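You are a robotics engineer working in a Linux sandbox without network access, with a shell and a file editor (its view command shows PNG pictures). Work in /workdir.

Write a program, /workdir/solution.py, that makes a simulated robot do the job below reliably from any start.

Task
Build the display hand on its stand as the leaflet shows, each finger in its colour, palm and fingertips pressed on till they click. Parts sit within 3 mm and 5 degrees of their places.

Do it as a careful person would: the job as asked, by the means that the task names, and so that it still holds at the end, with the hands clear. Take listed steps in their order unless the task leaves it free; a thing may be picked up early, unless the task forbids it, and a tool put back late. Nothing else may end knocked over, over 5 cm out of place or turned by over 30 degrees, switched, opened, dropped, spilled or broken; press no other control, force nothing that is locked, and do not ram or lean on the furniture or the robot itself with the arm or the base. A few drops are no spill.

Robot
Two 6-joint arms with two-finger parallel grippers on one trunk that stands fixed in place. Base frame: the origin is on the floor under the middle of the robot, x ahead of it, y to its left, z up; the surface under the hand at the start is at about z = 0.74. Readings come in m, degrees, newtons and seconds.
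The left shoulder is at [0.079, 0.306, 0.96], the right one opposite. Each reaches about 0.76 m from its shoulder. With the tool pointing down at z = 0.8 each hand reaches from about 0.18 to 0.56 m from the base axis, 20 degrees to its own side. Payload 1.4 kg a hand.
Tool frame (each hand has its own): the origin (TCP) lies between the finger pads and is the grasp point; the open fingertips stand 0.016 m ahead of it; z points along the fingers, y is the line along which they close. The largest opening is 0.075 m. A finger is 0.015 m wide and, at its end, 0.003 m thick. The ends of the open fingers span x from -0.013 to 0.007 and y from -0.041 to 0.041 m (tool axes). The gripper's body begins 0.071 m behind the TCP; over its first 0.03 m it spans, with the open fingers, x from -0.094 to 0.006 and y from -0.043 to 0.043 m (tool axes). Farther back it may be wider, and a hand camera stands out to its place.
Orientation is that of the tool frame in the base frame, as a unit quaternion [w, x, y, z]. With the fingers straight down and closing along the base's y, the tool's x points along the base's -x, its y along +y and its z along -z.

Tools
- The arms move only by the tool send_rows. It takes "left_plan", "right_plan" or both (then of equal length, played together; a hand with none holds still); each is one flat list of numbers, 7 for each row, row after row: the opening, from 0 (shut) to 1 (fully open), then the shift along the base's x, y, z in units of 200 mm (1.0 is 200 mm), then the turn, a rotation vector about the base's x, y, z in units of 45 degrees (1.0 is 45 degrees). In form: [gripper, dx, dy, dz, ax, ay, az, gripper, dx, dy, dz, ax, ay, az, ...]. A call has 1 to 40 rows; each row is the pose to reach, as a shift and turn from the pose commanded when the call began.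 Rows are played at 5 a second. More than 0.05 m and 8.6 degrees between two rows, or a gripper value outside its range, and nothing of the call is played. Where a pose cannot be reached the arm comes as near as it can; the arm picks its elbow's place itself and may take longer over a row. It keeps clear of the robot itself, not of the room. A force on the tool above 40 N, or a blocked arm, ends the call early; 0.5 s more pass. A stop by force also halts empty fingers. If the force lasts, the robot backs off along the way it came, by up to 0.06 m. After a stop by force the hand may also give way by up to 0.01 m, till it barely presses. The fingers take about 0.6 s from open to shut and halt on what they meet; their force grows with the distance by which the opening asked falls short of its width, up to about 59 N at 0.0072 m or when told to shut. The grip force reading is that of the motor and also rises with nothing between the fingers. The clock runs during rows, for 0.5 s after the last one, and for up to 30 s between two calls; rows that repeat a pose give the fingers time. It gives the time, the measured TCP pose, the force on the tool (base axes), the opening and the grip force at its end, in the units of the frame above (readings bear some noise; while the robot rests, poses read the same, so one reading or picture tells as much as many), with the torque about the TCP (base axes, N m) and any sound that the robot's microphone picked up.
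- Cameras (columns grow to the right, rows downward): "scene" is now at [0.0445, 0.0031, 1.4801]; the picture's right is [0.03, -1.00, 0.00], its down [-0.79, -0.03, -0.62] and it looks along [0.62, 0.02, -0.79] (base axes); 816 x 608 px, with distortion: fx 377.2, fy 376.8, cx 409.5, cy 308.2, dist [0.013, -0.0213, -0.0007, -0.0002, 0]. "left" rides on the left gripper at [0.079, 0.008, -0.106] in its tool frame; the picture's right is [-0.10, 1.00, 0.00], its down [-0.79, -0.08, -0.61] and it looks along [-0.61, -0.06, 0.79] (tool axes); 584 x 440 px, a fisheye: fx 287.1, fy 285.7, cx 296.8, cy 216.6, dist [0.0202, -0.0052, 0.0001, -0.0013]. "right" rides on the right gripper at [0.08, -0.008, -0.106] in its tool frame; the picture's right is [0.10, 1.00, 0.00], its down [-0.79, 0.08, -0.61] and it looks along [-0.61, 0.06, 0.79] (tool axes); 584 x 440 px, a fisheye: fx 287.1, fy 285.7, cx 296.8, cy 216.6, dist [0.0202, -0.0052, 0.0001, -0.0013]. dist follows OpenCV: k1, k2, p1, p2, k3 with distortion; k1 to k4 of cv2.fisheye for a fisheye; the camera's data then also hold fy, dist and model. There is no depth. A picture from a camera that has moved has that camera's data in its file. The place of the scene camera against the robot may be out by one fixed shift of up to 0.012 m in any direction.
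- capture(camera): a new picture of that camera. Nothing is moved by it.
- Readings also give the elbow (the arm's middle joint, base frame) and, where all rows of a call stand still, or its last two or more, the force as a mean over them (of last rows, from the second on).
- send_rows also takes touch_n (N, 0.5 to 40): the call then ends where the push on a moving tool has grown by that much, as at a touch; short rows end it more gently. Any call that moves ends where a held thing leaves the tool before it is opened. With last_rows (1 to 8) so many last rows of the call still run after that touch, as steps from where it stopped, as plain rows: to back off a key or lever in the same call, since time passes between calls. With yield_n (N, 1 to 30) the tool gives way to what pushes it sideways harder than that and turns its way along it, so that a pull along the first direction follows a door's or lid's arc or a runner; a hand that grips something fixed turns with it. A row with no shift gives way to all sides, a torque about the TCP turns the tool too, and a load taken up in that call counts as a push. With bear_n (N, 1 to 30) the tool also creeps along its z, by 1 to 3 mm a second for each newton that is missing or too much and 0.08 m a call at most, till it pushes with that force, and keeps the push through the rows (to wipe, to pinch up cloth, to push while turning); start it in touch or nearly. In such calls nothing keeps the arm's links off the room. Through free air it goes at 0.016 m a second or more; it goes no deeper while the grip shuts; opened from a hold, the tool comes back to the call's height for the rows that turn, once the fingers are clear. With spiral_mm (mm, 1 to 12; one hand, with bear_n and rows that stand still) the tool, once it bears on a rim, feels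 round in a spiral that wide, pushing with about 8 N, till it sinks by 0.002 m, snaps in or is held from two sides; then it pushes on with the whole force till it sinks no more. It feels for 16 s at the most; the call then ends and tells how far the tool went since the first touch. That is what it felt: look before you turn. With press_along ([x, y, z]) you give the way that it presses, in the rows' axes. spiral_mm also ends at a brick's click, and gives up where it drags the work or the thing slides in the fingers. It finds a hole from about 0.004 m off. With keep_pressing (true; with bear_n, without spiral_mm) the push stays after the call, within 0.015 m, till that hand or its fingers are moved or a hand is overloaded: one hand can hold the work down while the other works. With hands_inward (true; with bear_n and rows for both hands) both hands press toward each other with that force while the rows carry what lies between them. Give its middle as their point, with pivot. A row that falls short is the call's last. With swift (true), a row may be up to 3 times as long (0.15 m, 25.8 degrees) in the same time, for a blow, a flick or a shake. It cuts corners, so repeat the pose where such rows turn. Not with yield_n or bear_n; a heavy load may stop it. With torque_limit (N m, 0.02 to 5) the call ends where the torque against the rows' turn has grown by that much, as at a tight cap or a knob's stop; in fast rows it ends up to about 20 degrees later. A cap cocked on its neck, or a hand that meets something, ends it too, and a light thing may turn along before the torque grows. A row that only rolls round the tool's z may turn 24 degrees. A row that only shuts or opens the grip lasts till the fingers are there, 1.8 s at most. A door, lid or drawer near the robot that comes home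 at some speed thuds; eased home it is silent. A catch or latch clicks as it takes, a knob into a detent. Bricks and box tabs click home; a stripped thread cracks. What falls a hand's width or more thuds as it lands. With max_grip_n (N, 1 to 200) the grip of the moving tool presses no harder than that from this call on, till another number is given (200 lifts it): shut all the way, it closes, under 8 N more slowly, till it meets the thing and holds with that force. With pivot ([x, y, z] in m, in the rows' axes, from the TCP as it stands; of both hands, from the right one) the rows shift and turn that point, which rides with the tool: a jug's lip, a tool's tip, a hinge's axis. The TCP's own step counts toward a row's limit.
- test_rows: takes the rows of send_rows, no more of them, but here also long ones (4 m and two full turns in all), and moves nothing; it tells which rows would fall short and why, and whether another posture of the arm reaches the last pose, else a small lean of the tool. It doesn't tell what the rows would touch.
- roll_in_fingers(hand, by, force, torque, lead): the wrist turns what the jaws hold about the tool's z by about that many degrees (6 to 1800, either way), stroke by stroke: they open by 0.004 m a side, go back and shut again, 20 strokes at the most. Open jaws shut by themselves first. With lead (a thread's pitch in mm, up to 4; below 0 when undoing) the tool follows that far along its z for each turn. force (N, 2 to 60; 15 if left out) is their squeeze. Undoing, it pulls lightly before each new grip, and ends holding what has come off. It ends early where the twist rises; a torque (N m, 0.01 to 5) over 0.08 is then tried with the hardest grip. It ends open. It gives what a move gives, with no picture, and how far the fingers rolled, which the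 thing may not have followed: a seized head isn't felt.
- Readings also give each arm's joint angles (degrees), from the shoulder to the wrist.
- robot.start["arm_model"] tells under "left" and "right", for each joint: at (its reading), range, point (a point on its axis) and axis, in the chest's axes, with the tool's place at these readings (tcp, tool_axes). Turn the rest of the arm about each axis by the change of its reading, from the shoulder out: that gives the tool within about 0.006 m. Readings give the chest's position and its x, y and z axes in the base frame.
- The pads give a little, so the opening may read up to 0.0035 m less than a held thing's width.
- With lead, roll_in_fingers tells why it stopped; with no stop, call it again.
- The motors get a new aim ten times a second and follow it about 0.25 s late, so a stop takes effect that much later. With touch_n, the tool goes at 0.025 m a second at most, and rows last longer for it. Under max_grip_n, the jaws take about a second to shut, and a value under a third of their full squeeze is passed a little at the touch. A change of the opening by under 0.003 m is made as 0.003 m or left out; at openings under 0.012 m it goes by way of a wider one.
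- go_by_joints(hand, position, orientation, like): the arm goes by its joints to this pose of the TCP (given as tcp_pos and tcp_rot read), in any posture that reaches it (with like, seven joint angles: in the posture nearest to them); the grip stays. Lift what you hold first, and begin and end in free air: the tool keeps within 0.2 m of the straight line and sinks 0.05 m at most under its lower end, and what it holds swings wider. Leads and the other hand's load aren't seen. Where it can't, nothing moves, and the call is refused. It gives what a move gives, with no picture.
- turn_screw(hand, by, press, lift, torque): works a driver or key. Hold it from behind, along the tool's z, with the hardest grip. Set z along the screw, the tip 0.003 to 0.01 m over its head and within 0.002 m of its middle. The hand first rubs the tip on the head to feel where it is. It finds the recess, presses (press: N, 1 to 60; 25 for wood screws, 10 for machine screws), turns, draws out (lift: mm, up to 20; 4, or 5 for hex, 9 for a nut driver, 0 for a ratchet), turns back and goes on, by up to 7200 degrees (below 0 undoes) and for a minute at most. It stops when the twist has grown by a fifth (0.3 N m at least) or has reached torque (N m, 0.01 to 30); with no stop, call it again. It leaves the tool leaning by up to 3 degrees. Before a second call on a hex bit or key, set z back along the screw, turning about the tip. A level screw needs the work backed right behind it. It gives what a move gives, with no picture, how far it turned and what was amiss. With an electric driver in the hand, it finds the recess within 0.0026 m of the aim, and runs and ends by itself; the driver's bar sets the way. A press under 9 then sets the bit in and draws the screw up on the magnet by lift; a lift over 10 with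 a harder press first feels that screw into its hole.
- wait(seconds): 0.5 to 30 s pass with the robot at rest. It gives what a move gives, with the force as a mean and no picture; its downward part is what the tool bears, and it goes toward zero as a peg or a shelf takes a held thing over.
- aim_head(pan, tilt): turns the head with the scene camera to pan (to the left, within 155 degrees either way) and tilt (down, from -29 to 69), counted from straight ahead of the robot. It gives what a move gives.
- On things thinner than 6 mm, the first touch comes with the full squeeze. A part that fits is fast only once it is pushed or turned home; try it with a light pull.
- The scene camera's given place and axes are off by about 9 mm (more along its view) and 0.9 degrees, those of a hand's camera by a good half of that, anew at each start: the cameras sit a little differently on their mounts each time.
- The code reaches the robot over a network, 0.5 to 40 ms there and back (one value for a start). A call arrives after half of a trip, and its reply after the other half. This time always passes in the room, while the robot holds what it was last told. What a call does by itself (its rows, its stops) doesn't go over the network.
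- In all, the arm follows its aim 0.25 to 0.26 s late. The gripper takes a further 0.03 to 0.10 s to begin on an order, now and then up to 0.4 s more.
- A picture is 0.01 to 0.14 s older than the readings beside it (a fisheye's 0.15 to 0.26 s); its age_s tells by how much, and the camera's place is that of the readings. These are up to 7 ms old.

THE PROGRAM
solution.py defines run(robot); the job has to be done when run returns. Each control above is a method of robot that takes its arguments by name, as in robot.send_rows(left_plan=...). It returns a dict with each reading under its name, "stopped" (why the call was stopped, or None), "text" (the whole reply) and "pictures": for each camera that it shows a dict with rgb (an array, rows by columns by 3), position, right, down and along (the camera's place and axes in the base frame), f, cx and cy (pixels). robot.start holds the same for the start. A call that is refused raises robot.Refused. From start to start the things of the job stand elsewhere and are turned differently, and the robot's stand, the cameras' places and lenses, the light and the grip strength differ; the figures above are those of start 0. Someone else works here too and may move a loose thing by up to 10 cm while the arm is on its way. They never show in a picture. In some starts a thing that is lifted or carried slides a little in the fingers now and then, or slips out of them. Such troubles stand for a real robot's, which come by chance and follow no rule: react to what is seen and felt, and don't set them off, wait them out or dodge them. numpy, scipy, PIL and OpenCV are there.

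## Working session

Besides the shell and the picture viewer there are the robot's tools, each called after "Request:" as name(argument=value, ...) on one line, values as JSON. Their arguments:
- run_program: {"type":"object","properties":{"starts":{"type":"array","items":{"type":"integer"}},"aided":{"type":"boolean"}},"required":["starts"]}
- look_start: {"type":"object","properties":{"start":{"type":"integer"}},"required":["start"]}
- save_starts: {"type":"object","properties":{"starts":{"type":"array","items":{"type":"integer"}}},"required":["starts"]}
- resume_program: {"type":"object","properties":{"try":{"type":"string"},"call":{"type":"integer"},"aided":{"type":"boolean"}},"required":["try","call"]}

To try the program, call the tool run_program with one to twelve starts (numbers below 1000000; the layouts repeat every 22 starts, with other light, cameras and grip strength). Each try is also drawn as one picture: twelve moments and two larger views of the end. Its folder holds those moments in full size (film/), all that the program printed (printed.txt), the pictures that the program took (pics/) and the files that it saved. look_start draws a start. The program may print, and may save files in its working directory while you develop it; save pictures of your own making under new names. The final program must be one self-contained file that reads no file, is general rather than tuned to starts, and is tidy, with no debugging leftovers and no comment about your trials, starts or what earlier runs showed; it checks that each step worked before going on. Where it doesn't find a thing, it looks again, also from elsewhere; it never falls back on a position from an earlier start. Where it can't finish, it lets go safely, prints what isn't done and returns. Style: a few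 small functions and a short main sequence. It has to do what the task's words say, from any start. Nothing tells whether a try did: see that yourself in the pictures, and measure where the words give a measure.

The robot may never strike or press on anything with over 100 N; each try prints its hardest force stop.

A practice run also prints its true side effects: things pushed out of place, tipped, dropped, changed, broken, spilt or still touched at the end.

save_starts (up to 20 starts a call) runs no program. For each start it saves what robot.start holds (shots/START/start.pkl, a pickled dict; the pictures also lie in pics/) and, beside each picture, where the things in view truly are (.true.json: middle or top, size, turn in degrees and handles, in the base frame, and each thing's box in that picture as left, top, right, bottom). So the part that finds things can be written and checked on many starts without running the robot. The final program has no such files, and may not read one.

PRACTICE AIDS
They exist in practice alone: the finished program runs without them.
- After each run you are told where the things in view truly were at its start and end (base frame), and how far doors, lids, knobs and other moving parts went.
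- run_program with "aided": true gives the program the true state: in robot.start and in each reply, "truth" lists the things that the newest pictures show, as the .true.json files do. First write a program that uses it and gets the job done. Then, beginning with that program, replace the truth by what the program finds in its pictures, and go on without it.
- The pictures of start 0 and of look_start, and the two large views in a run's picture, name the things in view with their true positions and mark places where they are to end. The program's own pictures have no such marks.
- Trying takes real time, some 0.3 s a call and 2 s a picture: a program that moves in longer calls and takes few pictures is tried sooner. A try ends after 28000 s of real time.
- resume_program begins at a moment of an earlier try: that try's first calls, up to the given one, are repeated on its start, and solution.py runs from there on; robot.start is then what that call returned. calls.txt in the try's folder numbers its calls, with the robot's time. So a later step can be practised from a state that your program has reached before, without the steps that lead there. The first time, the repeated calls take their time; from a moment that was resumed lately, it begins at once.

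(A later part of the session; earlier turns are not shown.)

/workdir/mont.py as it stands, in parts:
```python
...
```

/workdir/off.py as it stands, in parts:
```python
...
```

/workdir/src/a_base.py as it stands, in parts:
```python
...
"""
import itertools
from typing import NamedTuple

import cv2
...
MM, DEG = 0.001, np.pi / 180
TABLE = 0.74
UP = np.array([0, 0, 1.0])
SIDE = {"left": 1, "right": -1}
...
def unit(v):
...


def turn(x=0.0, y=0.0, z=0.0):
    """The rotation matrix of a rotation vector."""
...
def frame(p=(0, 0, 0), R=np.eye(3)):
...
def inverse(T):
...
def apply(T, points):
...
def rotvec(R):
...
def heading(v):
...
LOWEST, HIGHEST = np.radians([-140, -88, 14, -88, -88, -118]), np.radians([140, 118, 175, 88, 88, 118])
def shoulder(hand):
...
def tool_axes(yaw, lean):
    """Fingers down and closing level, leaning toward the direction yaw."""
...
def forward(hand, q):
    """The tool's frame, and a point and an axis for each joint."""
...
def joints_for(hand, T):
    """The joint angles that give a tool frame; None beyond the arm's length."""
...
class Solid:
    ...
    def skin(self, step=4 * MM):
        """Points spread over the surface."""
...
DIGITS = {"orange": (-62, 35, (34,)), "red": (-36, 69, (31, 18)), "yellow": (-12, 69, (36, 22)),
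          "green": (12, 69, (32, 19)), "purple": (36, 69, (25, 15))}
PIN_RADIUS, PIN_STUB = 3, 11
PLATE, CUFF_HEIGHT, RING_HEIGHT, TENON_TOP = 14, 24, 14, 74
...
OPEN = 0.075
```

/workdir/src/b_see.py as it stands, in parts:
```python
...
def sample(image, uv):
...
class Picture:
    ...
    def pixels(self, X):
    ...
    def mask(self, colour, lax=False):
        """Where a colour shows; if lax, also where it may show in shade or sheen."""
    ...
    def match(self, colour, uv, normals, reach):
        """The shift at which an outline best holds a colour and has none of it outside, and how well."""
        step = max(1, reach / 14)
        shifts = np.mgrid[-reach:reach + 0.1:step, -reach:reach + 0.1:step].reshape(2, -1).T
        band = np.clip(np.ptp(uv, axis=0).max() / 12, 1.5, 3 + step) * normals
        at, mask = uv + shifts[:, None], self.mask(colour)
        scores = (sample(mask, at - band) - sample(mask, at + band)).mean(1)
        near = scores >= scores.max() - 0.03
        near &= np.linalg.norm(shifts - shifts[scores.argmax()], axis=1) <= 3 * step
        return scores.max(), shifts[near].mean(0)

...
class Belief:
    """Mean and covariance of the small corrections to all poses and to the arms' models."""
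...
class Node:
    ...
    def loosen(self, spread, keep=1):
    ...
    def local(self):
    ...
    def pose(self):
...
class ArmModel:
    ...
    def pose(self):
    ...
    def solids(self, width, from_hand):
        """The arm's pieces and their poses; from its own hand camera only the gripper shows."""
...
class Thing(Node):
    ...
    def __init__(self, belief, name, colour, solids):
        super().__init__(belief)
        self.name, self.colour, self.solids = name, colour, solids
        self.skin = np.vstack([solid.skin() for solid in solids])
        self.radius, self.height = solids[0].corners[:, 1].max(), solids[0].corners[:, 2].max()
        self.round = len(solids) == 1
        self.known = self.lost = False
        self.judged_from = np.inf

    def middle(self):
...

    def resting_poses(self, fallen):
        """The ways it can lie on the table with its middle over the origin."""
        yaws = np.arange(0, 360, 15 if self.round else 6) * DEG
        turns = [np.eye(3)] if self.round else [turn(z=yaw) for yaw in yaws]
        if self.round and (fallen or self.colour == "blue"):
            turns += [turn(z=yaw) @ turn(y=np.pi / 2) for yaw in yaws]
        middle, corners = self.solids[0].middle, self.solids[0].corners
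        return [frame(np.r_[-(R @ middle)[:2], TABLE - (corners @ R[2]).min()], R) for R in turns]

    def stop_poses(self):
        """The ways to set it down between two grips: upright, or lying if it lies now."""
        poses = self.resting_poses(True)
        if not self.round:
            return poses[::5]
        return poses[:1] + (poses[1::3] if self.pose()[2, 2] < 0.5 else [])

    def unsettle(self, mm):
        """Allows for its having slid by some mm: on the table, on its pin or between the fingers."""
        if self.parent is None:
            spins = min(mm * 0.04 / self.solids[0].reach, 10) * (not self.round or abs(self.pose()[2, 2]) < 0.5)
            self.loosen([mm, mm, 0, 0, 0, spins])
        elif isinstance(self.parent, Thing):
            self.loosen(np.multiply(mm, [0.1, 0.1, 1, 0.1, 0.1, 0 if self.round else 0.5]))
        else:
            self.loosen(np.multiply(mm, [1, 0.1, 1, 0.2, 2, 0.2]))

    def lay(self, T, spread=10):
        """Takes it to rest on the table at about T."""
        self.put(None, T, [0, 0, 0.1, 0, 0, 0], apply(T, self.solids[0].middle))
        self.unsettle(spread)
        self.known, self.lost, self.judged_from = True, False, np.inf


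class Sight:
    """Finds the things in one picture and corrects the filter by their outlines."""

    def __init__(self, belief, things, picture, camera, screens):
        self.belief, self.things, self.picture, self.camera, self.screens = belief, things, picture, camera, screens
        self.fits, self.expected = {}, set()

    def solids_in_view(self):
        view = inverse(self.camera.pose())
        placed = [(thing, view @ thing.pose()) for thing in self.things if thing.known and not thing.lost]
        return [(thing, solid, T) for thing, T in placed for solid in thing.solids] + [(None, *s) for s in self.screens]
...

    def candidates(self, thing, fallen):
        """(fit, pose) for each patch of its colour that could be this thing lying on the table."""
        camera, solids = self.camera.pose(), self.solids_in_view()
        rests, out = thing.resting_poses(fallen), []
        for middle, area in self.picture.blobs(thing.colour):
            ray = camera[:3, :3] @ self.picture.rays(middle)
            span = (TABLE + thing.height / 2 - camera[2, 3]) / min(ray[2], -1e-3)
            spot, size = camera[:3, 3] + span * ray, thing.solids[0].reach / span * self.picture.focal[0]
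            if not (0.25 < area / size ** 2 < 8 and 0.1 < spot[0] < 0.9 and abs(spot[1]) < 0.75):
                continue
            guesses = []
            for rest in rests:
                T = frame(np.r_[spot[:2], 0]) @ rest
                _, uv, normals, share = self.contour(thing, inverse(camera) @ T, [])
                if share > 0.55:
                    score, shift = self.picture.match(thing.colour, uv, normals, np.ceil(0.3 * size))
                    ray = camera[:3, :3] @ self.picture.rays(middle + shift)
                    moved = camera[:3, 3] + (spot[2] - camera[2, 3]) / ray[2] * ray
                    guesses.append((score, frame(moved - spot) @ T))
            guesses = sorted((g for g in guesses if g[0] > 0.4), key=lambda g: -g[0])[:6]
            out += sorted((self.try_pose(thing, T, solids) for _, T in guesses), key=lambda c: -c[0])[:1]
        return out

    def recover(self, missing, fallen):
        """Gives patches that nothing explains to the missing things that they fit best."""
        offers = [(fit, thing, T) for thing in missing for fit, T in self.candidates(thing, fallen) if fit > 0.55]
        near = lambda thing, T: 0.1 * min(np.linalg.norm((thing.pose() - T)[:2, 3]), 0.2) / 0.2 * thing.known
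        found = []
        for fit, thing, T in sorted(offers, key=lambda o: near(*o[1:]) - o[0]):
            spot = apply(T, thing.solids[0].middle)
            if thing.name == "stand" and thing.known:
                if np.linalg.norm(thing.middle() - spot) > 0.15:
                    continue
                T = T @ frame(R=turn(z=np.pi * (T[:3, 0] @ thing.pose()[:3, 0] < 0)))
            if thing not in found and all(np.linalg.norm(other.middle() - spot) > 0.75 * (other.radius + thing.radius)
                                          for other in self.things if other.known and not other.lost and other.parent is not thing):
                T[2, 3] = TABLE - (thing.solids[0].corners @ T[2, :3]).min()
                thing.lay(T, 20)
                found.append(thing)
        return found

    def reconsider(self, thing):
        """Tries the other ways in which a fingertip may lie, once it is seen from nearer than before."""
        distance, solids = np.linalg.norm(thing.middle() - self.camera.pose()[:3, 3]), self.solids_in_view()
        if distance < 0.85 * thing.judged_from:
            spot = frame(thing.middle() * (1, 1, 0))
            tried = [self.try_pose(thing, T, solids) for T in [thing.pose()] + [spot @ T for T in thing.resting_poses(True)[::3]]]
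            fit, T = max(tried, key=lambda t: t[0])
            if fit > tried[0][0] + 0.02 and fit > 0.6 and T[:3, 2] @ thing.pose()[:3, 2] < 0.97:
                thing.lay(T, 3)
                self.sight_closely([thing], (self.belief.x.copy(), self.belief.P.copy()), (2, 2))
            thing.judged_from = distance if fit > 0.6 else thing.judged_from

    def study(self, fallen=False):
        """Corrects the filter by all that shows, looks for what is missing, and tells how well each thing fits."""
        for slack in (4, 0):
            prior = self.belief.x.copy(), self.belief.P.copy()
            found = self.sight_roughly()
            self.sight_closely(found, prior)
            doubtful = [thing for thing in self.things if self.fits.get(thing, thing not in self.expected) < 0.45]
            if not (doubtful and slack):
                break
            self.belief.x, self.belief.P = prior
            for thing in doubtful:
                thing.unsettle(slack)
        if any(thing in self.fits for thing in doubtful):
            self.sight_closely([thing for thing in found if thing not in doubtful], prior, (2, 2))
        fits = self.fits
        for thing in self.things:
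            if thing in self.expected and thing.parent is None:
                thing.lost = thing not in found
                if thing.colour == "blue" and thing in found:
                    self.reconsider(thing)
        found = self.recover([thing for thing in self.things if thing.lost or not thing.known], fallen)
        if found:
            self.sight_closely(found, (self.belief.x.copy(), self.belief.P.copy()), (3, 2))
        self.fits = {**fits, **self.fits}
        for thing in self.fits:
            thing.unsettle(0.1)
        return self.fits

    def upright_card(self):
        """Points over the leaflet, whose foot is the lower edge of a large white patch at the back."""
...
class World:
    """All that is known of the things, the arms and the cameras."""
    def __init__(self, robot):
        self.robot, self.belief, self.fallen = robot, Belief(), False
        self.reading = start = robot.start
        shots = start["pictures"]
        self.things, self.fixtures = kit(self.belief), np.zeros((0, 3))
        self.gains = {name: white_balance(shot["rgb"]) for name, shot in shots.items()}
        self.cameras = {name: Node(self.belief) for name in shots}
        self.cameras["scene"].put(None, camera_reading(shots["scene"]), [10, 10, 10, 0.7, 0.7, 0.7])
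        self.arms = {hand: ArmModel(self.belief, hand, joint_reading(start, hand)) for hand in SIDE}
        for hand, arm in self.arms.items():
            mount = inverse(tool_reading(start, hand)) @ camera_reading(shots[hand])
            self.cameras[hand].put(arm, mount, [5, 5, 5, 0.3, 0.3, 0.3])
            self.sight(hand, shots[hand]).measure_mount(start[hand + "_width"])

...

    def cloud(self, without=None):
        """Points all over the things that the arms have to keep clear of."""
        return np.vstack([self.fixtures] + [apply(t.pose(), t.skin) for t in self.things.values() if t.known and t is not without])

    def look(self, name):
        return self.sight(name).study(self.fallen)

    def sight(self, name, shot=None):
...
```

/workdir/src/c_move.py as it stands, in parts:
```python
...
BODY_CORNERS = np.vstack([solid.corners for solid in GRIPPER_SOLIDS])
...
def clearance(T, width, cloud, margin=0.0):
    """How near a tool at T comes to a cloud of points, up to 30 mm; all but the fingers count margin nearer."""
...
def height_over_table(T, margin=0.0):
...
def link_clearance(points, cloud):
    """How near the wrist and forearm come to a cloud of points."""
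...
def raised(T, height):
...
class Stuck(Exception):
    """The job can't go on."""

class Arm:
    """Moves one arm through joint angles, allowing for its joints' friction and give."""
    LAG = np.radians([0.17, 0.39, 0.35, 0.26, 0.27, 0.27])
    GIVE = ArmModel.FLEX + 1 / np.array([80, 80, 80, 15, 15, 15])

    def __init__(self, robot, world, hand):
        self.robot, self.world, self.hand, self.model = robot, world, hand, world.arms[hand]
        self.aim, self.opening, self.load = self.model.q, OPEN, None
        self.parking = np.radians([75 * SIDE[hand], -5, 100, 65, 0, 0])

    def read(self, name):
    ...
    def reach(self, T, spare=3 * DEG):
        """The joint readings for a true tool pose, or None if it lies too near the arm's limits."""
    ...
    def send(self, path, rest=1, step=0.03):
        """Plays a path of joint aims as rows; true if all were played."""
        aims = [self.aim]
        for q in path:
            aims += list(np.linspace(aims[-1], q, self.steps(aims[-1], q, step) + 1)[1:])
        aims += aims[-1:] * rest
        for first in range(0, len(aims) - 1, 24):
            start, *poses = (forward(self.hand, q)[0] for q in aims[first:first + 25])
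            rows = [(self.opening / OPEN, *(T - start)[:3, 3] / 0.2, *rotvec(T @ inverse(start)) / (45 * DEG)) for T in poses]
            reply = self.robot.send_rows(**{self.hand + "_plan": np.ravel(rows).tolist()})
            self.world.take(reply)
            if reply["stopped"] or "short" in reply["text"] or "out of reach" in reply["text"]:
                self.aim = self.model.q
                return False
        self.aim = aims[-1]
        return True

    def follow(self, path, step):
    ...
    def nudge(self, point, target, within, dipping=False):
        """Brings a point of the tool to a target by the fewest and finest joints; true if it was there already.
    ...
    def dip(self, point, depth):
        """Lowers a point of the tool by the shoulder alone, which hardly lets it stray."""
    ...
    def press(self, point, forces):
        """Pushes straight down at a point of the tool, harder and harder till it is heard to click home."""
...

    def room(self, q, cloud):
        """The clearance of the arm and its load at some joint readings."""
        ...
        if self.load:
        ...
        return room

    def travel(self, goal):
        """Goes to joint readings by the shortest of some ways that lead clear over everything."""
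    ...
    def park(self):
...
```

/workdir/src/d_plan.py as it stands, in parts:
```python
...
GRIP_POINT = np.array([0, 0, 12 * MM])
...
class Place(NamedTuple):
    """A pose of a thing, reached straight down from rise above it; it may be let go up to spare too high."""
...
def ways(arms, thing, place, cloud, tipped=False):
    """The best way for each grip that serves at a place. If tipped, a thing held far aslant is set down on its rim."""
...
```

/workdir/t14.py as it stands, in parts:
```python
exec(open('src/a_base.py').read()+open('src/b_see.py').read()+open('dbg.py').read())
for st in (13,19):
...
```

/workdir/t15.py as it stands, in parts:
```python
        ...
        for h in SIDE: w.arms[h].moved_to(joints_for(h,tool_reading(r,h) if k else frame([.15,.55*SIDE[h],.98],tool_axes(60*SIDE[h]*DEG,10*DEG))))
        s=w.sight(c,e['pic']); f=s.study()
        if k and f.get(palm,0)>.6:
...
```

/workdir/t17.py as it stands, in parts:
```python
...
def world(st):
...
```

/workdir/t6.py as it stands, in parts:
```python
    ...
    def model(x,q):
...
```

```bash
cd /workdir && export OMP_NUM_THREADS=1; cat > t21.py <<'E'
src=open('t17.py').read().split("if __name__")[0]; exec(src)
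ims=[]
for st,name in((4,'wrist ring'),(14,'wrist ring'),(15,'fingertip 1'),(18,'fingertip 2'),(20,'fingertip 1'),(21,'fingertip 2')):
    R,w=world(st); arms=[Arm(R,w,h) for h in SIDE]; t=w.things[name]; S=w.things['stand']
    print(st,name,t.middle(),'axis',t.pose()[:3,2],'from stand',apply(inverse(S.pose()),t.middle())/MM,'shoulder dist',[round(np.linalg.norm((t.middle()-shoulder(h))[:2]),3) for h in SIDE],
      'ways now',len(ways(arms,t,Place(t.pose()),w.cloud(t))),'stand only',len(ways(arms,t,Place(t.pose()),apply(S.pose(),S.skin))),'empty',len(ways(arms,t,Place(t.pose()),np.zeros((0,3)))))
    im=cv2.imread(f'shots/{st}/pics/000_scene.png')[150:450,150:700].copy()
    s=w.sight('scene',R.start['pictures']['scene']); uv=s.picture.pixels(apply(inverse(s.camera.pose()),t.middle()))
    cv2.circle(im,(int(uv[0]-150),int(uv[1]-150)),14,(0,0,255),1); cv2.imwrite(f'v/l{st:02d}.png',im)
E
rm -f v/l??.png; python3 t21.py; python3 mont.py v/l??.png -c 3 -s 1.15 -o v/a.png
```

```text
4 wrist ring [ 0.75 -0.04  0.75] axis [0. 0. 1.] from stand [-25.41 282.53   7.  ] shoulder dist [np.float64(0.77), np.float64(0.737)] ways now 0 stand only 0 empty 0
14 wrist ring [ 0.67 -0.07  0.75] axis [0. 0. 1.] from stand [156.12  89.14   7.  ] shoulder dist [np.float64(0.714), np.float64(0.653)] ways now 0 stand only 2 empty 2
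15 fingertip 1 [ 0.54 -0.05  0.75] axis [ 0.95 -0.33  0.  ] from stand [  33.11 -201.57    8.87] shoulder dist [np.float64(0.595), np.float64(0.538)] ways now 0 stand only 0 empty 0
18 fingertip 2 [ 0.54 -0.06  0.75] axis [-0.5  -0.87  0.  ] from stand [ 40.2  -87.41   8.87] shoulder dist [np.float64(0.599), np.float64(0.537)] ways now 3 stand only 3 empty 5
20 fingertip 1 [0.63 0.05 0.75] axis [ 1.   -0.05  0.  ] from stand [121.14 200.42   8.87] shoulder dist [np.float64(0.617), np.float64(0.668)] ways now 0 stand only 0 empty 0
21 fingertip 2 [ 0.71 -0.07  0.75] axis [0.84 0.54 0.  ] from stand [-165.52  118.35    8.87] shoulder dist [np.float64(0.748), np.float64(0.694)] ways now 0 stand only 0 empty 0
```

View /workdir/v/a.png

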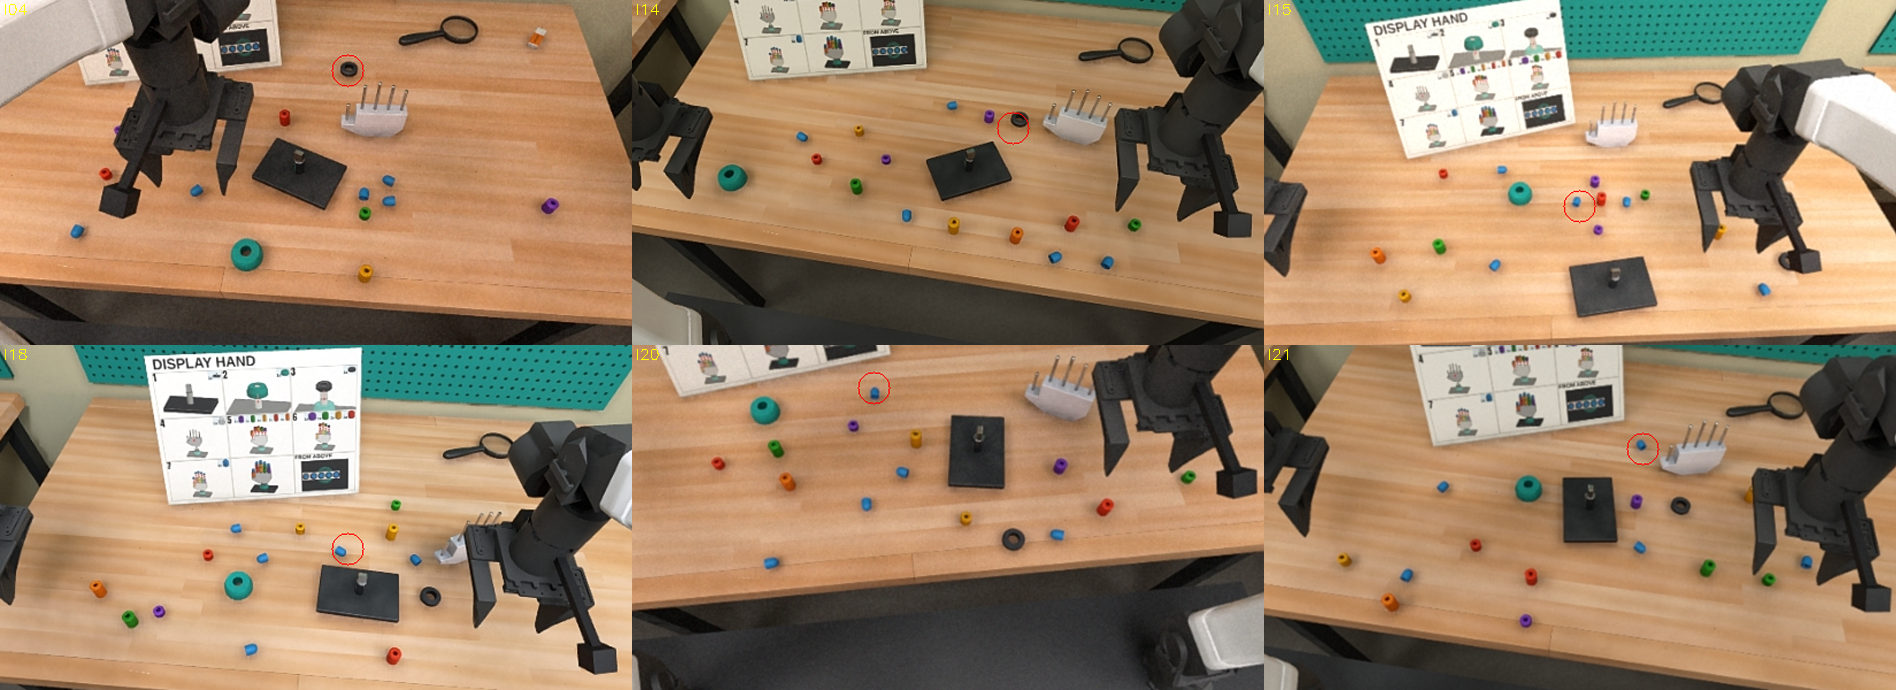

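```bash
cd /workdir && export OMP_NUM_THREADS=1; cat > t22.py <<'E'
exec(open('off.py').read())
for h in (7,10,14):
  for roll in (0,20,45,90,115):
    best=(0,)
    for lean in np.arange(30,80,1.):
        Rm=tool_axes(0,lean*DEG)@turn(z=roll*DEG)
        for r in np.arange(.80,.6,-.001):
            T=frame(shoulder('right')*(1,1,0)+(r,0,TABLE+h*MM),Rm)@frame(-GRIP_POINT)
            if (BODY_CORNERS@T[2,:3]).min()+T[2,3]-TABLE<.002: break
            q=joints_for('right',T)
            if q is not None and q[2]>20*DEG and (q>LOWEST).all() and (q<HIGHEST).all(): best=max(best,(r,lean,*(q/DEG).round())); break
    print(h,roll,np.round(best,3).tolist())
E
python3 t22.py
```

```text
7 0 [0.7, 50.0, 0.0, 89.0, 20.0, 21.0, -0.0, 0.0]
7 20 [0.698, 49.0, -1.0, 88.0, 21.0, 22.0, -1.0, 19.0]
7 45 [0.716, 53.0, -3.0, 91.0, 20.0, 16.0, -2.0, 43.0]
7 90 [0.735, 55.0, -4.0, 93.0, 23.0, 9.0, -3.0, 88.0]
7 115 [0.706, 39.0, -4.0, 89.0, 21.0, 30.0, -2.0, 112.0]
10 0 [0.703, 51.0, 0.0, 88.0, 22.0, 19.0, -0.0, 0.0]
10 20 [0.701, 50.0, -1.0, 88.0, 22.0, 20.0, -1.0, 19.0]
10 45 [0.719, 54.0, -3.0, 91.0, 20.0, 15.0, -2.0, 43.0]
10 90 [0.74, 57.0, -4.0, 95.0, 21.0, 8.0, -4.0, 88.0]
10 115 [0.712, 41.0, -4.0, 90.0, 22.0, 28.0, -3.0, 112.0]
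14 0 [0.71, 53.0, 0.0, 89.0, 20.0, 18.0, -0.0, 0.0]
14 20 [0.708, 52.0, -1.0, 89.0, 21.0, 19.0, -1.0, 19.0]
14 45 [0.724, 56.0, -3.0, 90.0, 23.0, 11.0, -2.0, 43.0]
14 90 [0.745, 60.0, -4.0, 94.0, 23.0, 3.0, -4.0, 88.0]
14 115 [0.718, 43.0, -4.0, 90.0, 22.0, 25.0, -3.0, 112.0]
```

```bash
cd /workdir && cp -r src src_v1 && python3 - <<'E'
import re
p='src/b_see.py'; s=open(p).read()
def rep(a,b,n=1):
    global s
    assert s.count(a)>=1,a
    s=s.replace(a,b) if n==0 else s.replace(a,b,n)
rep('''        at, mask = uv + shifts[:, None], self.mask(colour)
        scores = (sample(mask, at - band) - sample(mask, at + band)).mean(1)
''','''        at, masks = uv + shifts[:, None], (self.mask(colour), self.mask(colour, lax=True))
        scores = np.maximum(*((sample(mask, at - band) - sample(mask, at + band)).mean(1) for mask in masks))
''')
rep('''        self.known = self.lost = False
        self.judged_from = np.inf
''','''        self.known = self.lost = False
        self.may_lie, self.judged_from = colour == "blue", 0
''')
rep('''    def resting_poses(self, fallen):''','''    def resting_poses(self):''')
rep('''        if self.round and (fallen or self.colour == "blue"):''','''        if self.round and self.may_lie:''')
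rep('''        poses = self.resting_poses(True)
        if not self.round:
            return poses[::5]
        return poses[:1] + (poses[1::3] if self.pose()[2, 2] < 0.5 else [])
''','''        poses = self.resting_poses()
        return poses[:1] + poses[1::3] * self.lies() if self.round else poses[::5]
''')
rep('''    def resting_poses(self):''','''    def lies(self):
        return bool(abs(self.pose()[2, 2]) < 0.5)

    def resting_poses(self):''')
rep("* (not self.round or abs(self.pose()[2, 2]) < 0.5)","* (not self.round or self.lies())")
rep('''            self.loosen(np.multiply(mm, [1, 0.1, 1, 0.2, 2, 0.2]))''','''            self.loosen(np.multiply(mm, [1, 0.1, 1, 0.2, 2, 0.2] if self.round else [1, 0.1, 1, 0.7, 2, 0.7]))''')
rep('''        self.known, self.lost, self.judged_from = True, False, np.inf
''','''        self.known, self.lost, self.judged_from = True, False, np.inf if self.round and self.may_lie else 0
''')
rep("def candidates(self, thing, fallen):","def candidates(self, thing):")
rep("thing.resting_poses(fallen), []","thing.resting_poses(), []")
rep("def recover(self, missing, fallen):","def recover(self, missing):")
rep("self.candidates(thing, fallen)","self.candidates(thing)")
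rep("the other ways in which a fingertip may lie","the other ways in which a round thing may lie")
rep("thing.resting_poses(True)[::3]","thing.resting_poses()[::3]")
rep("def study(self, fallen=False):","def study(self):")
rep('''                if thing.colour == "blue" and thing in found:''','''                if thing in found:''')
rep("if thing.lost or not thing.known], fallen)","if thing.lost or not thing.known])")
rep("self.robot, self.belief, self.fallen = robot, Belief(), False","self.robot, self.belief = robot, Belief()")
rep(".study(self.fallen)",".study()")
rep('''    def cloud(self, without=None):''','''    def loose(self):
        """The parts that are still on the table."""
        return [thing for thing in self.things.values() if thing.parent is None and thing.name != "stand"]

    def cloud(self, *without):''')
rep("if t.known and t is not without]","if t.known and t not in without]")
open(p,'w').write(s)

p='src/c_move.py'; s=open(p).read()
rep('''class Arm:''','''class Slipped(Exception):
    """A held thing has left the fingers."""


class Arm:''')
rep('''        self.aim, self.opening, self.load = self.model.q, OPEN, None
''','''        self.aim, self.opening, self.load, self.span = self.model.q, OPEN, None, 0
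''')
rep('''            if reply["stopped"] or "short" in reply["text"] or "out of reach" in reply["text"]:
                self.aim = self.model.q
                return False
        self.aim = aims[-1]
        return True
''','''            whole = not (reply["stopped"] or "short" in reply["text"] or "out of reach" in reply["text"])
            self.aim = aims[first + len(rows)] if whole else self.model.q
            if self.load and self.read("width") < self.span / 2:
                raise Slipped
            if not whole:
                return False
        return True
''')
open(p,'w').write(s)
E
cat > src/d_plan.py <<'E'


# ---------------------------------------------------------------- planning

GRIP_POINT = np.array([0, 0, 12 * MM])
HOVER, DRAG = 45 * MM, 70 * MM
SPINS = {spin: frame(R=turn(z=spin * DEG)) for spin in range(0, 360, 15)}
REGRIP_COST = 2.5


class Hold(NamedTuple):
    """A way to hold a thing: across an upright line at x (mm), the fingers leaning from it and, if it lies, askew."""
    x: float
    lean: int
    skew: int = 0

    def on(self, thing):
        """The tool's axes, the point between the pads and the width there, all in the thing's frame."""
        axes = turn(x=self.skew * DEG) @ tool_axes(0, self.lean * DEG)
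        if not thing.round:
            top = next(foot + sum(lengths) + PIN_STUB for x, foot, lengths in DIGITS.values() if x == self.x)
            return axes, np.array([self.x, 0, top - 10]) * MM, 2 * PIN_RADIUS * MM
        height = 10 * MM if thing.colour in ("blue", "teal") else max(10 * MM, thing.height - 8 * MM)
        point = (thing.height / 2 if self.skew else height) * UP
        across = (thing.solids[0].corners - point) @ axes[:, 1]
        return axes, point + axes[:, 1] * (across.max() + across.min()) / 2, np.ptp(across)


class Grip(NamedTuple):
    """A hold by one hand; a thing that isn't round is also held at a certain spin about the gripped line."""
    hand: str
    hold: Hold
    spin: int


class Place(NamedTuple):
    """A pose of a thing, reached straight down from rise above it; it may be let go up to spare too high."""
    T: np.ndarray
    rise: float = HOVER
    spare: float = 0
    play: float = 14 * MM


class Way(NamedTuple):
    """How a grip works out at a place: the tool's pose there, the joints above it and the height at which to let go."""
    cost: float
    place: Place
    tool: np.ndarray
    hover: np.ndarray
    height: float


class Move(NamedTuple):
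    """The first leg of a thing's route, with the cost of the whole route."""
    cost: float
    thing: Thing
    grip: Grip
    take: Way
    put: Way


def holds(thing, askew=False):
    if not thing.round:
        return [Hold(x, lean) for x, _, _ in DIGITS.values() if abs(x) < 20 for lean in range(-90, 91, 10)]
    square = [Hold(0, lean) for lean in range(-90, 141 if thing.lies() else 91, 10)]
    skews = [skew for skew in range(0, 360, 30 if askew else 90) if skew % 180 and thing.lies()]
    return square + [Hold(0, lean, skew) for skew in skews for lean in (90, 115, 140)]


def posture_cost(q, tool):
    margin = np.minimum(q - LOWEST, HIGHEST - q) / DEG
    cramped = np.square(np.clip(1 - margin / (15, 15, 40, 15, 20, 20), 0, 1)).sum()
    return cramped + 0.25 * (np.arccos(-tool[2, 2].clip(-1, 1)) ** 2 + 0.5 * q[4] ** 2 + 0.25 * q[5] ** 2)


def shaft(tool, width, place, cloud):
    """The least height over a place that the tool gets down to in the clear, and its clearance on the way."""
    lowest, room = None, 1
    for height in np.linspace(place.rise, 0, int(place.rise / (8 * MM)) + 2):
        T = raised(tool, height)
        here = min(clearance(T, width + place.play, cloud, 3 * MM), height_over_table(T, 2 * MM))
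        if here < (3 if lowest is not None and lowest <= place.spare else 1) * MM and here < place.play / 2 - 0.6 * MM:
            break
        lowest, room = height, min(room, here)
    return lowest, room


def tool_poses(thing, hold, place, tipped):
    """By spin, the tool's poses with level jaws. If tipped, a thing that is held far aslant stands on its rim."""
    axes, point, _ = hold.on(thing)
    tilt = np.sign(hold.lean) * np.clip(abs(hold.lean) - (45 if hold.lean > 0 else 30), 0, 20) * DEG * tipped
    line = frame((hold.x * MM, 0, 0))
    held = inverse(line) @ frame(thing.radius * abs(np.sin(tilt)) * UP, turn(y=tilt)) @ frame(point, axes) @ frame(-GRIP_POINT)
    tools = {spin: place.T @ line @ S @ held for spin, S in SPINS.items() if not (hold.skew and spin)}
    return {spin: T for spin, T in tools.items() if abs(T[2, 1]) < 0.1 and height_over_table(raised(T, place.spare)) > 0}, abs(tilt)


def ways(arms, thing, choices, place, cloud, tipped=False):
    """The best way for each grip that serves at a place."""
    cloud = np.vstack([cloud, apply(place.T, thing.skin)])
    cloud = cloud[np.linalg.norm((cloud - place.T[:3, 3])[:, :2], axis=1) < 0.25]
    found = {}
    for hold in choices:
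        tools, tilt = tool_poses(thing, hold, place, tipped)
        for arm in arms:
            reached = [(spin, tool, arm.reach(tool), arm.reach(raised(tool, place.rise))) for spin, tool in tools.items()]
            reached = [(max(posture_cost(low, tool), posture_cost(high, tool)), spin, tool, low, high)
                       for spin, tool, low, high in reached if low is not None and high is not None]
            for cost, spin, tool, low, high in sorted(reached, key=lambda r: r[0]):
                grip = Grip(arm.hand, hold, None if thing.round else spin)
                if grip in found and found[grip].cost <= cost:
                    break
                height, room = shaft(tool, hold.on(thing)[2], place, cloud)
                if height is not None and height <= place.spare and link_clearance(forward(arm.hand, low)[1], cloud) > 0:
                    cost += np.clip(1 - room / (0.4 * place.play + 1 * MM), 0, 1) + 8 * height + tilt + 0.3 * bool(hold.skew)
                    if grip not in found or cost < found[grip].cost:
                        found[grip] = Way(cost, place, tool, high, height)
    return found


def cheapest(offers):
    """Keeps the cheapest way for each grip."""
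    return dict(sorted(offers, key=lambda offer: -offer[1].cost))


def plan(arms, thing, goals, stops, cloud, askew=False):
    """The first move of the cheapest route of a thing to one of its goals, by way of stops if need be; or None."""
    def best():
        moves = [Move(take[g].cost + put[g].cost + thing.failures.count(g), thing, g, take[g], put[g]) for g in take if g in put]
        return min(moves, key=lambda move: move.cost, default=None)

    take = ways(arms, thing, holds(thing, askew), Place(thing.pose()), cloud)
    choices = list(dict.fromkeys(holds(thing) + [grip.hold for grip in take]))
    put = cheapest(offer for goal in goals for offer in ways(arms, thing, choices, goal, cloud).items()) if take else {}
    if put and stops and not (best() and best().cost < REGRIP_COST):
        leave = [ways(arms, thing, choices, stop, cloud) for stop in stops]
        arrive = [ways(arms, thing, choices, stop, cloud, True) if thing.round and stop.T[2, 2] > 0.5 else w for stop, w in zip(stops, leave)]
        for _ in range(3):
            onward = [min((w[g].cost + put[g].cost for g in w if g in put), default=None) for w in leave]
            put = cheapest(list(put.items()) + [(grip, way._replace(cost=way.cost + REGRIP_COST + rest))
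                                                for w, rest in zip(arrive, onward) if rest is not None for grip, way in w.items()])
    return best()


def plan_drag(arms, thing, cloud):
    """For a thing beyond a grip: an arm, the pose with its shut fingertips on the thing's top, and the pull; or None."""
    top = np.r_[thing.middle()[:2], apply(thing.pose(), thing.skin)[:, 2].max() - 3 * MM]
    for short, lean, roll, arm in itertools.product((0, 0.3, 0.6), range(30, 63, 2), (0, 90, -90), arms):
        inward = unit((shoulder(arm.hand) - top) * (1, 1, 0))
        axes = tool_axes(heading(-inward), lean * DEG) @ turn(z=roll * DEG)
        tool = frame(top + short * thing.radius * inward, axes) @ frame(-16 * MM * UP)
        if height_over_table(tool, 2 * MM) > 0 and all(arm.reach(raised(tool, h), 0) is not None for h in (0, HOVER)):
            stages = [raised(tool, HOVER)] + [frame(share * DRAG * inward) @ tool for share in np.linspace(0, 1, 5)]
            if min(clearance(T, 2 * thing.radius, cloud, 3 * MM) for T in stages) > 3 * MM:
                return arm, tool, DRAG * inward
E
cat > src/e_job.py <<'E'


# ---------------------------------------------------------------- the job

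# Poses for the right hand from which its camera surveys the table: x, y, z, yaw, lean.
VIEWS = [(0.28, -0.32, 0.95, 0, 0), (0.32, -0.12, 0.97, 60, 5), (0.44, -0.2, 0.99, -25, 25), (0.36, -0.34, 0.94, 40, -5)]
# Where a part is tried, in mm from its pin, till it goes on.
SEARCH = [(0, 0), (0, 0), (0, 1.2), (0, -1.2), (1.2, 0), (-1.2, 0), (0, 0)]


class Seat(NamedTuple):
    """Where a part ends on its support, and how far above that it meets its pin (all in mm)."""
    part: str
    support: Thing
    x: float
    z: float
    entry: float
    clicks: bool = False

    def places(self, thing):
        tight = self.support.name == "palm"
        spare = 0 if self.clicks else self.entry - (12 if tight else 30)
        return [Place(self.support.pose() @ frame(np.array([self.x, 0, self.z]) * MM, turn(z=yaw)), (self.entry + 20) * MM,
                      spare * MM, (5 if tight else 14) * MM) for yaw in ((0,) if thing.round else (0, np.pi))]


def leaflet(things):
    """The leaflet's steps, each a list of seats."""
    stand, palm, wrist = things["stand"], things["palm"], PLATE + CUFF_HEIGHT
    steps = [[Seat(part, stand, 0, z, TENON_TOP - z, part == "palm")]
             for part, z in (("cuff", PLATE), ("wrist ring", wrist), ("palm", wrist + RING_HEIGHT))]
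    steps += [[Seat(f"{kind} {colour} segment", palm, x, foot + sum(lengths[:row]), sum(lengths[row:]) + PIN_STUB)
               for colour, (x, foot, lengths) in DIGITS.items() if row < len(lengths)] for row, kind in enumerate(("long", "short"))]
    tips = [Seat("fingertip", palm, x, foot + sum(lengths), PIN_STUB, True) for x, foot, lengths in DIGITS.values()]
    return steps + [sorted(tips, key=lambda seat: seat.z)]


class Threading:
    """Brings a held part down its pin to target, its final pose on the support."""

    def __init__(self, arm, seat, target):
        self.arm, self.thing, self.seat, self.target, self.entry = arm, arm.load, seat, target, seat.entry * MM

    def offset(self):
        return (inverse(self.seat.support.pose() @ self.target) @ self.thing.pose())[:3, 3]

    def go_to(self, height):
        self.arm.line(raised(self.seat.support.pose() @ self.target, height) @ inverse(self.thing.local()))

    def align(self, aside):
        """Corrects the part's place just over the pin by the pictures."""
        for _ in range(3):
            self.thing.unsettle(0.3)
            self.arm.world.look(self.arm.hand)
            if not self.thing.round:
                self.arm.world.look("scene")
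            mouth = apply(self.seat.support.pose() @ self.target, np.r_[np.multiply(aside, MM), self.entry])
            if self.arm.nudge(self.thing.local()[:3, 3], mouth, 0.9 * MM, dipping=True):
                return

    def attempt(self, aside, lowest):
        """True if the part went onto its pin down to lowest and, where it has to, clicked."""
        self.go_to(self.entry + 7 * MM)
        self.align(aside)
        self.arm.dip(self.thing.local()[:3, 3], self.offset()[2] - self.entry + 5 * MM)
        if self.seat.entry > PIN_STUB:
            self.go_to(max(lowest, self.entry - 15 * MM))
            if self.offset()[2] > self.entry - 6 * MM:
                return False
            self.go_to(lowest)
        return not self.seat.clicks or self.arm.press(self.thing.local()[:3, 3], range(6, 31, 4))


class Builder:
    """The skills of the job."""

    def __init__(self, robot):
        self.world = World(robot)
        self.things = self.world.things
        self.arms = {hand: Arm(robot, self.world, hand) for hand in SIDE}
        self.area = None

    def use(self, hand):
        """The arm of that hand, with the other one out of its way."""
        for arm in self.arms.values():
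            if arm.hand != hand:
                arm.park()
        return self.arms.get(hand)

    def overview(self):
        self.use(None)
        return self.world.look("scene")

    def view(self, hand, x, y, z, yaw, lean):
        arm = self.use(hand)
        for height in (z, z + 0.05):
            q = arm.reach(frame((x, -y * SIDE[hand], height), tool_axes(-yaw * DEG * SIDE[hand], lean * DEG)))
            if q is not None and arm.room(q, self.world.cloud()) > 0.02:
                arm.travel(q)
                return self.world.look(hand)

    def survey(self):
        """Finds the parts, and learns the arms' errors from a few views."""
        self.world.sight("scene", self.world.robot.start["pictures"]["scene"]).study()
        self.use(None)
        sight = self.world.sight("scene")
        sight.study()
        self.world.fixtures = sight.upright_card()
        for hand, view in itertools.product(SIDE, VIEWS):
            self.view(hand, *view)
        self.find([self.things["stand"]])
        self.area = ConvexHull([t.middle()[:2] for t in self.things.values() if t.known]).equations
        for thing in self.things.values():
            thing.may_lie = True

    def find(self, things):
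        """Looks with the head and then with the hands till the place of one of these things is known."""
        def found():
            return [thing for thing in things if thing.known and not thing.lost]

        for look in [self.overview] + [partial(self.view, hand, *view) for hand, view in itertools.product(SIDE, VIEWS)] + [self.overview]:
            if not found():
                look()
        if not found():
            raise Stuck(f"the {things[0].name} can't be found")
        return found()

    def stops(self, thing, avoiding=None):
        """Places on a few empty spots among the parts, handy for either arm or for both."""
        grid = np.mgrid[0.2:0.7:0.015, -0.6:0.6:0.015].reshape(2, -1).T
        grid = grid[(grid @ self.area[:, :2].T + self.area[:, 2]).max(1) < 0]
        room = cKDTree(self.world.cloud(thing)[:, :2]).query(grid)[0]
        for other, distance in [(self.things["stand"], 0.1)] + [(avoiding, 0.22)] * bool(avoiding):
            room = np.minimum(room, np.linalg.norm(grid - other.middle()[:2], axis=1) - distance)
        room -= abs(thing.skin[:, 0]).max()
        far = np.array([np.linalg.norm(grid - shoulder(hand)[:2], axis=1) for hand in SIDE])
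        spots, free = [], room > min(0.025, room.max() / 2)
        for unhandy in (abs(far - 0.38).max(0), *abs(far - 0.38), abs(far - 0.38).max(0), *abs(far - 0.3)):
            if free.any():
                spots.append(grid[free][(np.minimum(room, 0.08) - 0.5 * unhandy)[free].argmax()])
                free &= np.linalg.norm(grid - spots[-1], axis=1) > 0.06
        return [Place(frame(np.r_[spot, 0]) @ rest) for spot in spots for rest in thing.stop_poses()]

    def take(self, arm, move):
        """Picks a thing up; false if it isn't where it was thought to be."""
        def stayed():
            self.world.look(arm.hand)
            moved = inverse(way.place.T) @ thing.pose()
            return np.linalg.norm(moved[:3, 3]) < 5 * MM and np.linalg.norm(rotvec(moved)) < 10 * DEG

        thing, way = move.thing, move.take
        _, point, width = move.grip.hold.on(thing)
        arm.opening = min(width + way.place.play, OPEN)
        arm.travel(way.hover)
        if not stayed() or thing.lost:
            return False
        arm.line(raised(thing.pose() @ inverse(way.place.T) @ way.tool, 1 * MM))
        if stayed():
            arm.nudge(GRIP_POINT, apply(thing.pose(), point), 1.5 * MM)
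            arm.pick(thing, point, width)
        if not arm.load:
            thing.failures.append(move.grip)
            arm.grip(width + way.place.play)
        arm.rise(way.place.rise)
        return bool(arm.load)

    def set_down(self, arm, way, target):
        thing = arm.load
        arm.travel(way.hover)
        thing.unsettle(1)
        self.world.look(arm.hand)
        arm.line(target @ inverse(thing.local()))
        arm.release(way.place.play)
        thing.lay(frame((thing.middle() - apply(way.place.T, thing.solids[0].middle)) * (1, 1, 0)) @ way.place.T, 3)
        arm.rise(way.place.rise)
        self.world.look(arm.hand)

    def thread(self, arm, move, seat, target):
        """Puts the held part on its seat, or back where it came from if it won't go on."""
        thing, way, threading = move.thing, move.put, Threading(arm, seat, target)
        try:
            arm.travel(way.hover)
            thing.unsettle(1)
            self.world.look(arm.hand)
            felt = any(threading.attempt(aside, way.height) for aside in SEARCH)
        except Slipped:
            felt = False
            if np.linalg.norm(threading.offset()[:2]) > 5 * MM:
                raise
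        else:
            if not felt:
                thing.failures.append(move.grip)
                threading.go_to(way.place.rise)
                return self.set_down(arm, move.take, move.take.place.T)
        arm.release(way.place.play, 2 * thing.radius if not felt else None)
        thing.put(seat.support, target, [0.4, 0.4, 2, 0.5, 0.5, 0 if thing.round else 2])
        arm.rise(way.place.rise - way.height)
        self.check(arm, thing, target, felt)

    def check(self, arm, thing, target, felt):
        """Takes a part off the list of mounted ones unless it shows on its seat, or was felt there and shows nowhere else."""
        for look in (partial(self.world.look, arm.hand), self.overview):
            if look().get(thing, 0) > 0.45 and abs(thing.local() - target)[2, 3] < 3 * MM:
                return
        thing.lost = True
        self.overview()
        if thing.lost and not felt:
            thing.drop()
        thing.lost &= not felt

    def carry(self, move, seat=None):
        """Makes one move, onto a seat or to a stop on the table."""
        arm, thing = self.use(move.grip.hand), move.thing
        target = move.put.tool @ inverse(move.take.tool) @ move.take.place.T
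        on_support = inverse(seat.support.pose()) @ target if seat else None
        try:
            if self.take(arm, move):
                self.thread(arm, move, seat, on_support) if seat else self.set_down(arm, move.put, target)
        except Slipped:
            arm.release(0, arm.span + 5 * MM)
            thing.drop()
            arm.rise(20 * MM)
            self.world.robot.wait(seconds=3)

    def drag(self, thing, arm, tool, pull):
        """Draws a thing nearer under the shut fingertips."""
        hold, place = inverse(thing.pose()) @ tool, thing.middle()
        self.use(arm.hand).opening = 0
        arm.travel(arm.reach(raised(tool, HOVER), 0))
        self.world.look(arm.hand)
        if not thing.lost and np.linalg.norm(thing.middle() - place) < 10 * MM:
            tool = frame(thing.middle() - place) @ tool
            arm.line(tool)
            arm.line(frame(pull) @ tool, 0.008)
            arm.rise(HOVER)
            thing.lay(frame(pull / 2) @ thing.pose(), 25)
            self.world.look(arm.hand)

    def free(self, thing):
        """Gets at a thing that no grip reaches: clears away a neighbour that is in the way, or drags it nearer."""
        arms = self.arms.values()
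        others = sorted((t for t in self.world.loose() if t.known and t is not thing), key=lambda t: np.linalg.norm(t.middle() - thing.middle()))
        clouds = [self.world.cloud(thing, *others[:n]) for n in range(len(others) + 1)]
        grips = [ways(arms, thing, holds(thing, True), Place(thing.pose()), cloud) for cloud in clouds]
        options = grips if grips[-1] and not grips[0] else [plan_drag(arms, thing, cloud) for cloud in clouds]
        if options[0]:
            return self.drag(thing, *options[0])
        blocker = next((other for other, option in zip(others, options[1:]) if option), None)
        move = blocker and plan(arms, blocker, self.stops(blocker, thing), [], self.world.cloud(blocker), True)
        if not move:
            raise Stuck(f"the {thing.name} can't be reached")
        self.carry(move)

    def parts_for(self, seat):
        return self.find([thing for thing in self.world.loose() if thing.name.startswith(seat.part)])

    def advance(self, seats):
        """Makes one move toward filling one of the seats; gives the seat if that filled it."""
        if any(thing.lost for thing in self.things.values()):
            self.overview()
        self.find([self.things["stand"]])
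        for askew, seat in itertools.product((False, True), seats):
            parts = self.parts_for(seat)
            goals = seat.places(parts[0])
            for detours in (False, True):
                moves = [plan(self.arms.values(), thing, goals, self.stops(thing) * detours, self.world.cloud(thing), askew) for thing in parts]
                move = min(filter(None, moves), key=lambda m: m.cost, default=None)
                if move and (detours or move.cost < REGRIP_COST):
                    self.carry(move, seat if any(move.put.place is goal for goal in goals) else None)
                    return seat if move.thing.parent is seat.support else None
        self.free(self.parts_for(seats[0])[0])

    def do_step(self, seats):
        """Fills the seats of one step, taking each from the list once it is filled."""
        for _ in range(8 + 4 * len(seats)):
            filled = self.advance(seats)
            if filled:
                seats.remove(filled)
            if not seats:
                return
        raise Stuck(f"the {seats[0].part} doesn't go on")

    def clear_hands(self):
        for arm in self.arms.values():
            if arm.load:
                arm.release(5 * MM)
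                arm.rise(HOVER)
        self.use(None)


def run(robot):
    builder = Builder(robot)
    steps = leaflet(builder.things)
    try:
        builder.survey()
        for seats in steps:
            builder.do_step(seats)
    except (Stuck, robot.Refused) as trouble:
        print(f"Stopped: {trouble}. Not fitted: {', '.join(seat.part for seats in steps for seat in seats)}.")
    builder.clear_hands()
E
python3 - <<'E'
p='/workdir/src/c_move.py'; s=open(p).read()
def rep(a,b):
    global s
    assert s.count(a)>=1,a
    s=s.replace(a,b,1)
rep('''    def room(self, q, cloud):''','''    def pick(self, thing, point, width):
        """Shuts the fingers on a point of a thing, which is the load from then on if the width is right."""
        self.grip(0)
        self.span = self.read("width")
        if 0.6 * width < self.span < width + 4 * MM:
            held = inverse(self.pose()) @ thing.pose()
            held[1, 3] -= apply(held, point)[1]
            thing.put(self.model, held, [1, 0.3, 1, 1, 2, 1], apply(held, point))
            self.load, thing.lost = thing, False

    def release(self, play):
        self.load = None
        self.grip(self.span + play)

    def rise(self, height):
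        self.line(raised(self.pose(), height))

    def room(self, q, cloud):''')
open(p,'w').write(s)
p='/workdir/src/e_job.py'; s=open(p).read()
rep("arm.release(way.place.play, 2 * thing.radius if not felt else None)","arm.release(way.place.play)")
rep("arm.release(0, arm.span + 5 * MM)","arm.release(5 * MM)")
rep("        hold, place = inverse(thing.pose()) @ tool, thing.middle()\n","        place = thing.middle()\n")
open(p,'w').write(s)
p='/workdir/src/b_see.py'; s=open(p).read()
rep('''        self.may_lie, self.judged_from = colour == "blue", 0
''','''        self.may_lie, self.judged_from, self.failures = colour == "blue", 0, []
''')
rep('''

class Sight:''','''
    def drop(self):
        """Takes it to have fallen to somewhere on the table."""
        self.lay(frame(self.middle() * (1, 1, 0)) @ self.resting_poses()[0])
        self.lost = True


class Sight:''')
open(p,'w').write(s)
p='/workdir/src/a_base.py'; s=open(p).read()
rep("import itertools\n","import itertools\nfrom functools import partial\n")
open(p,'w').write(s)
E
```

```text
(no output)
```

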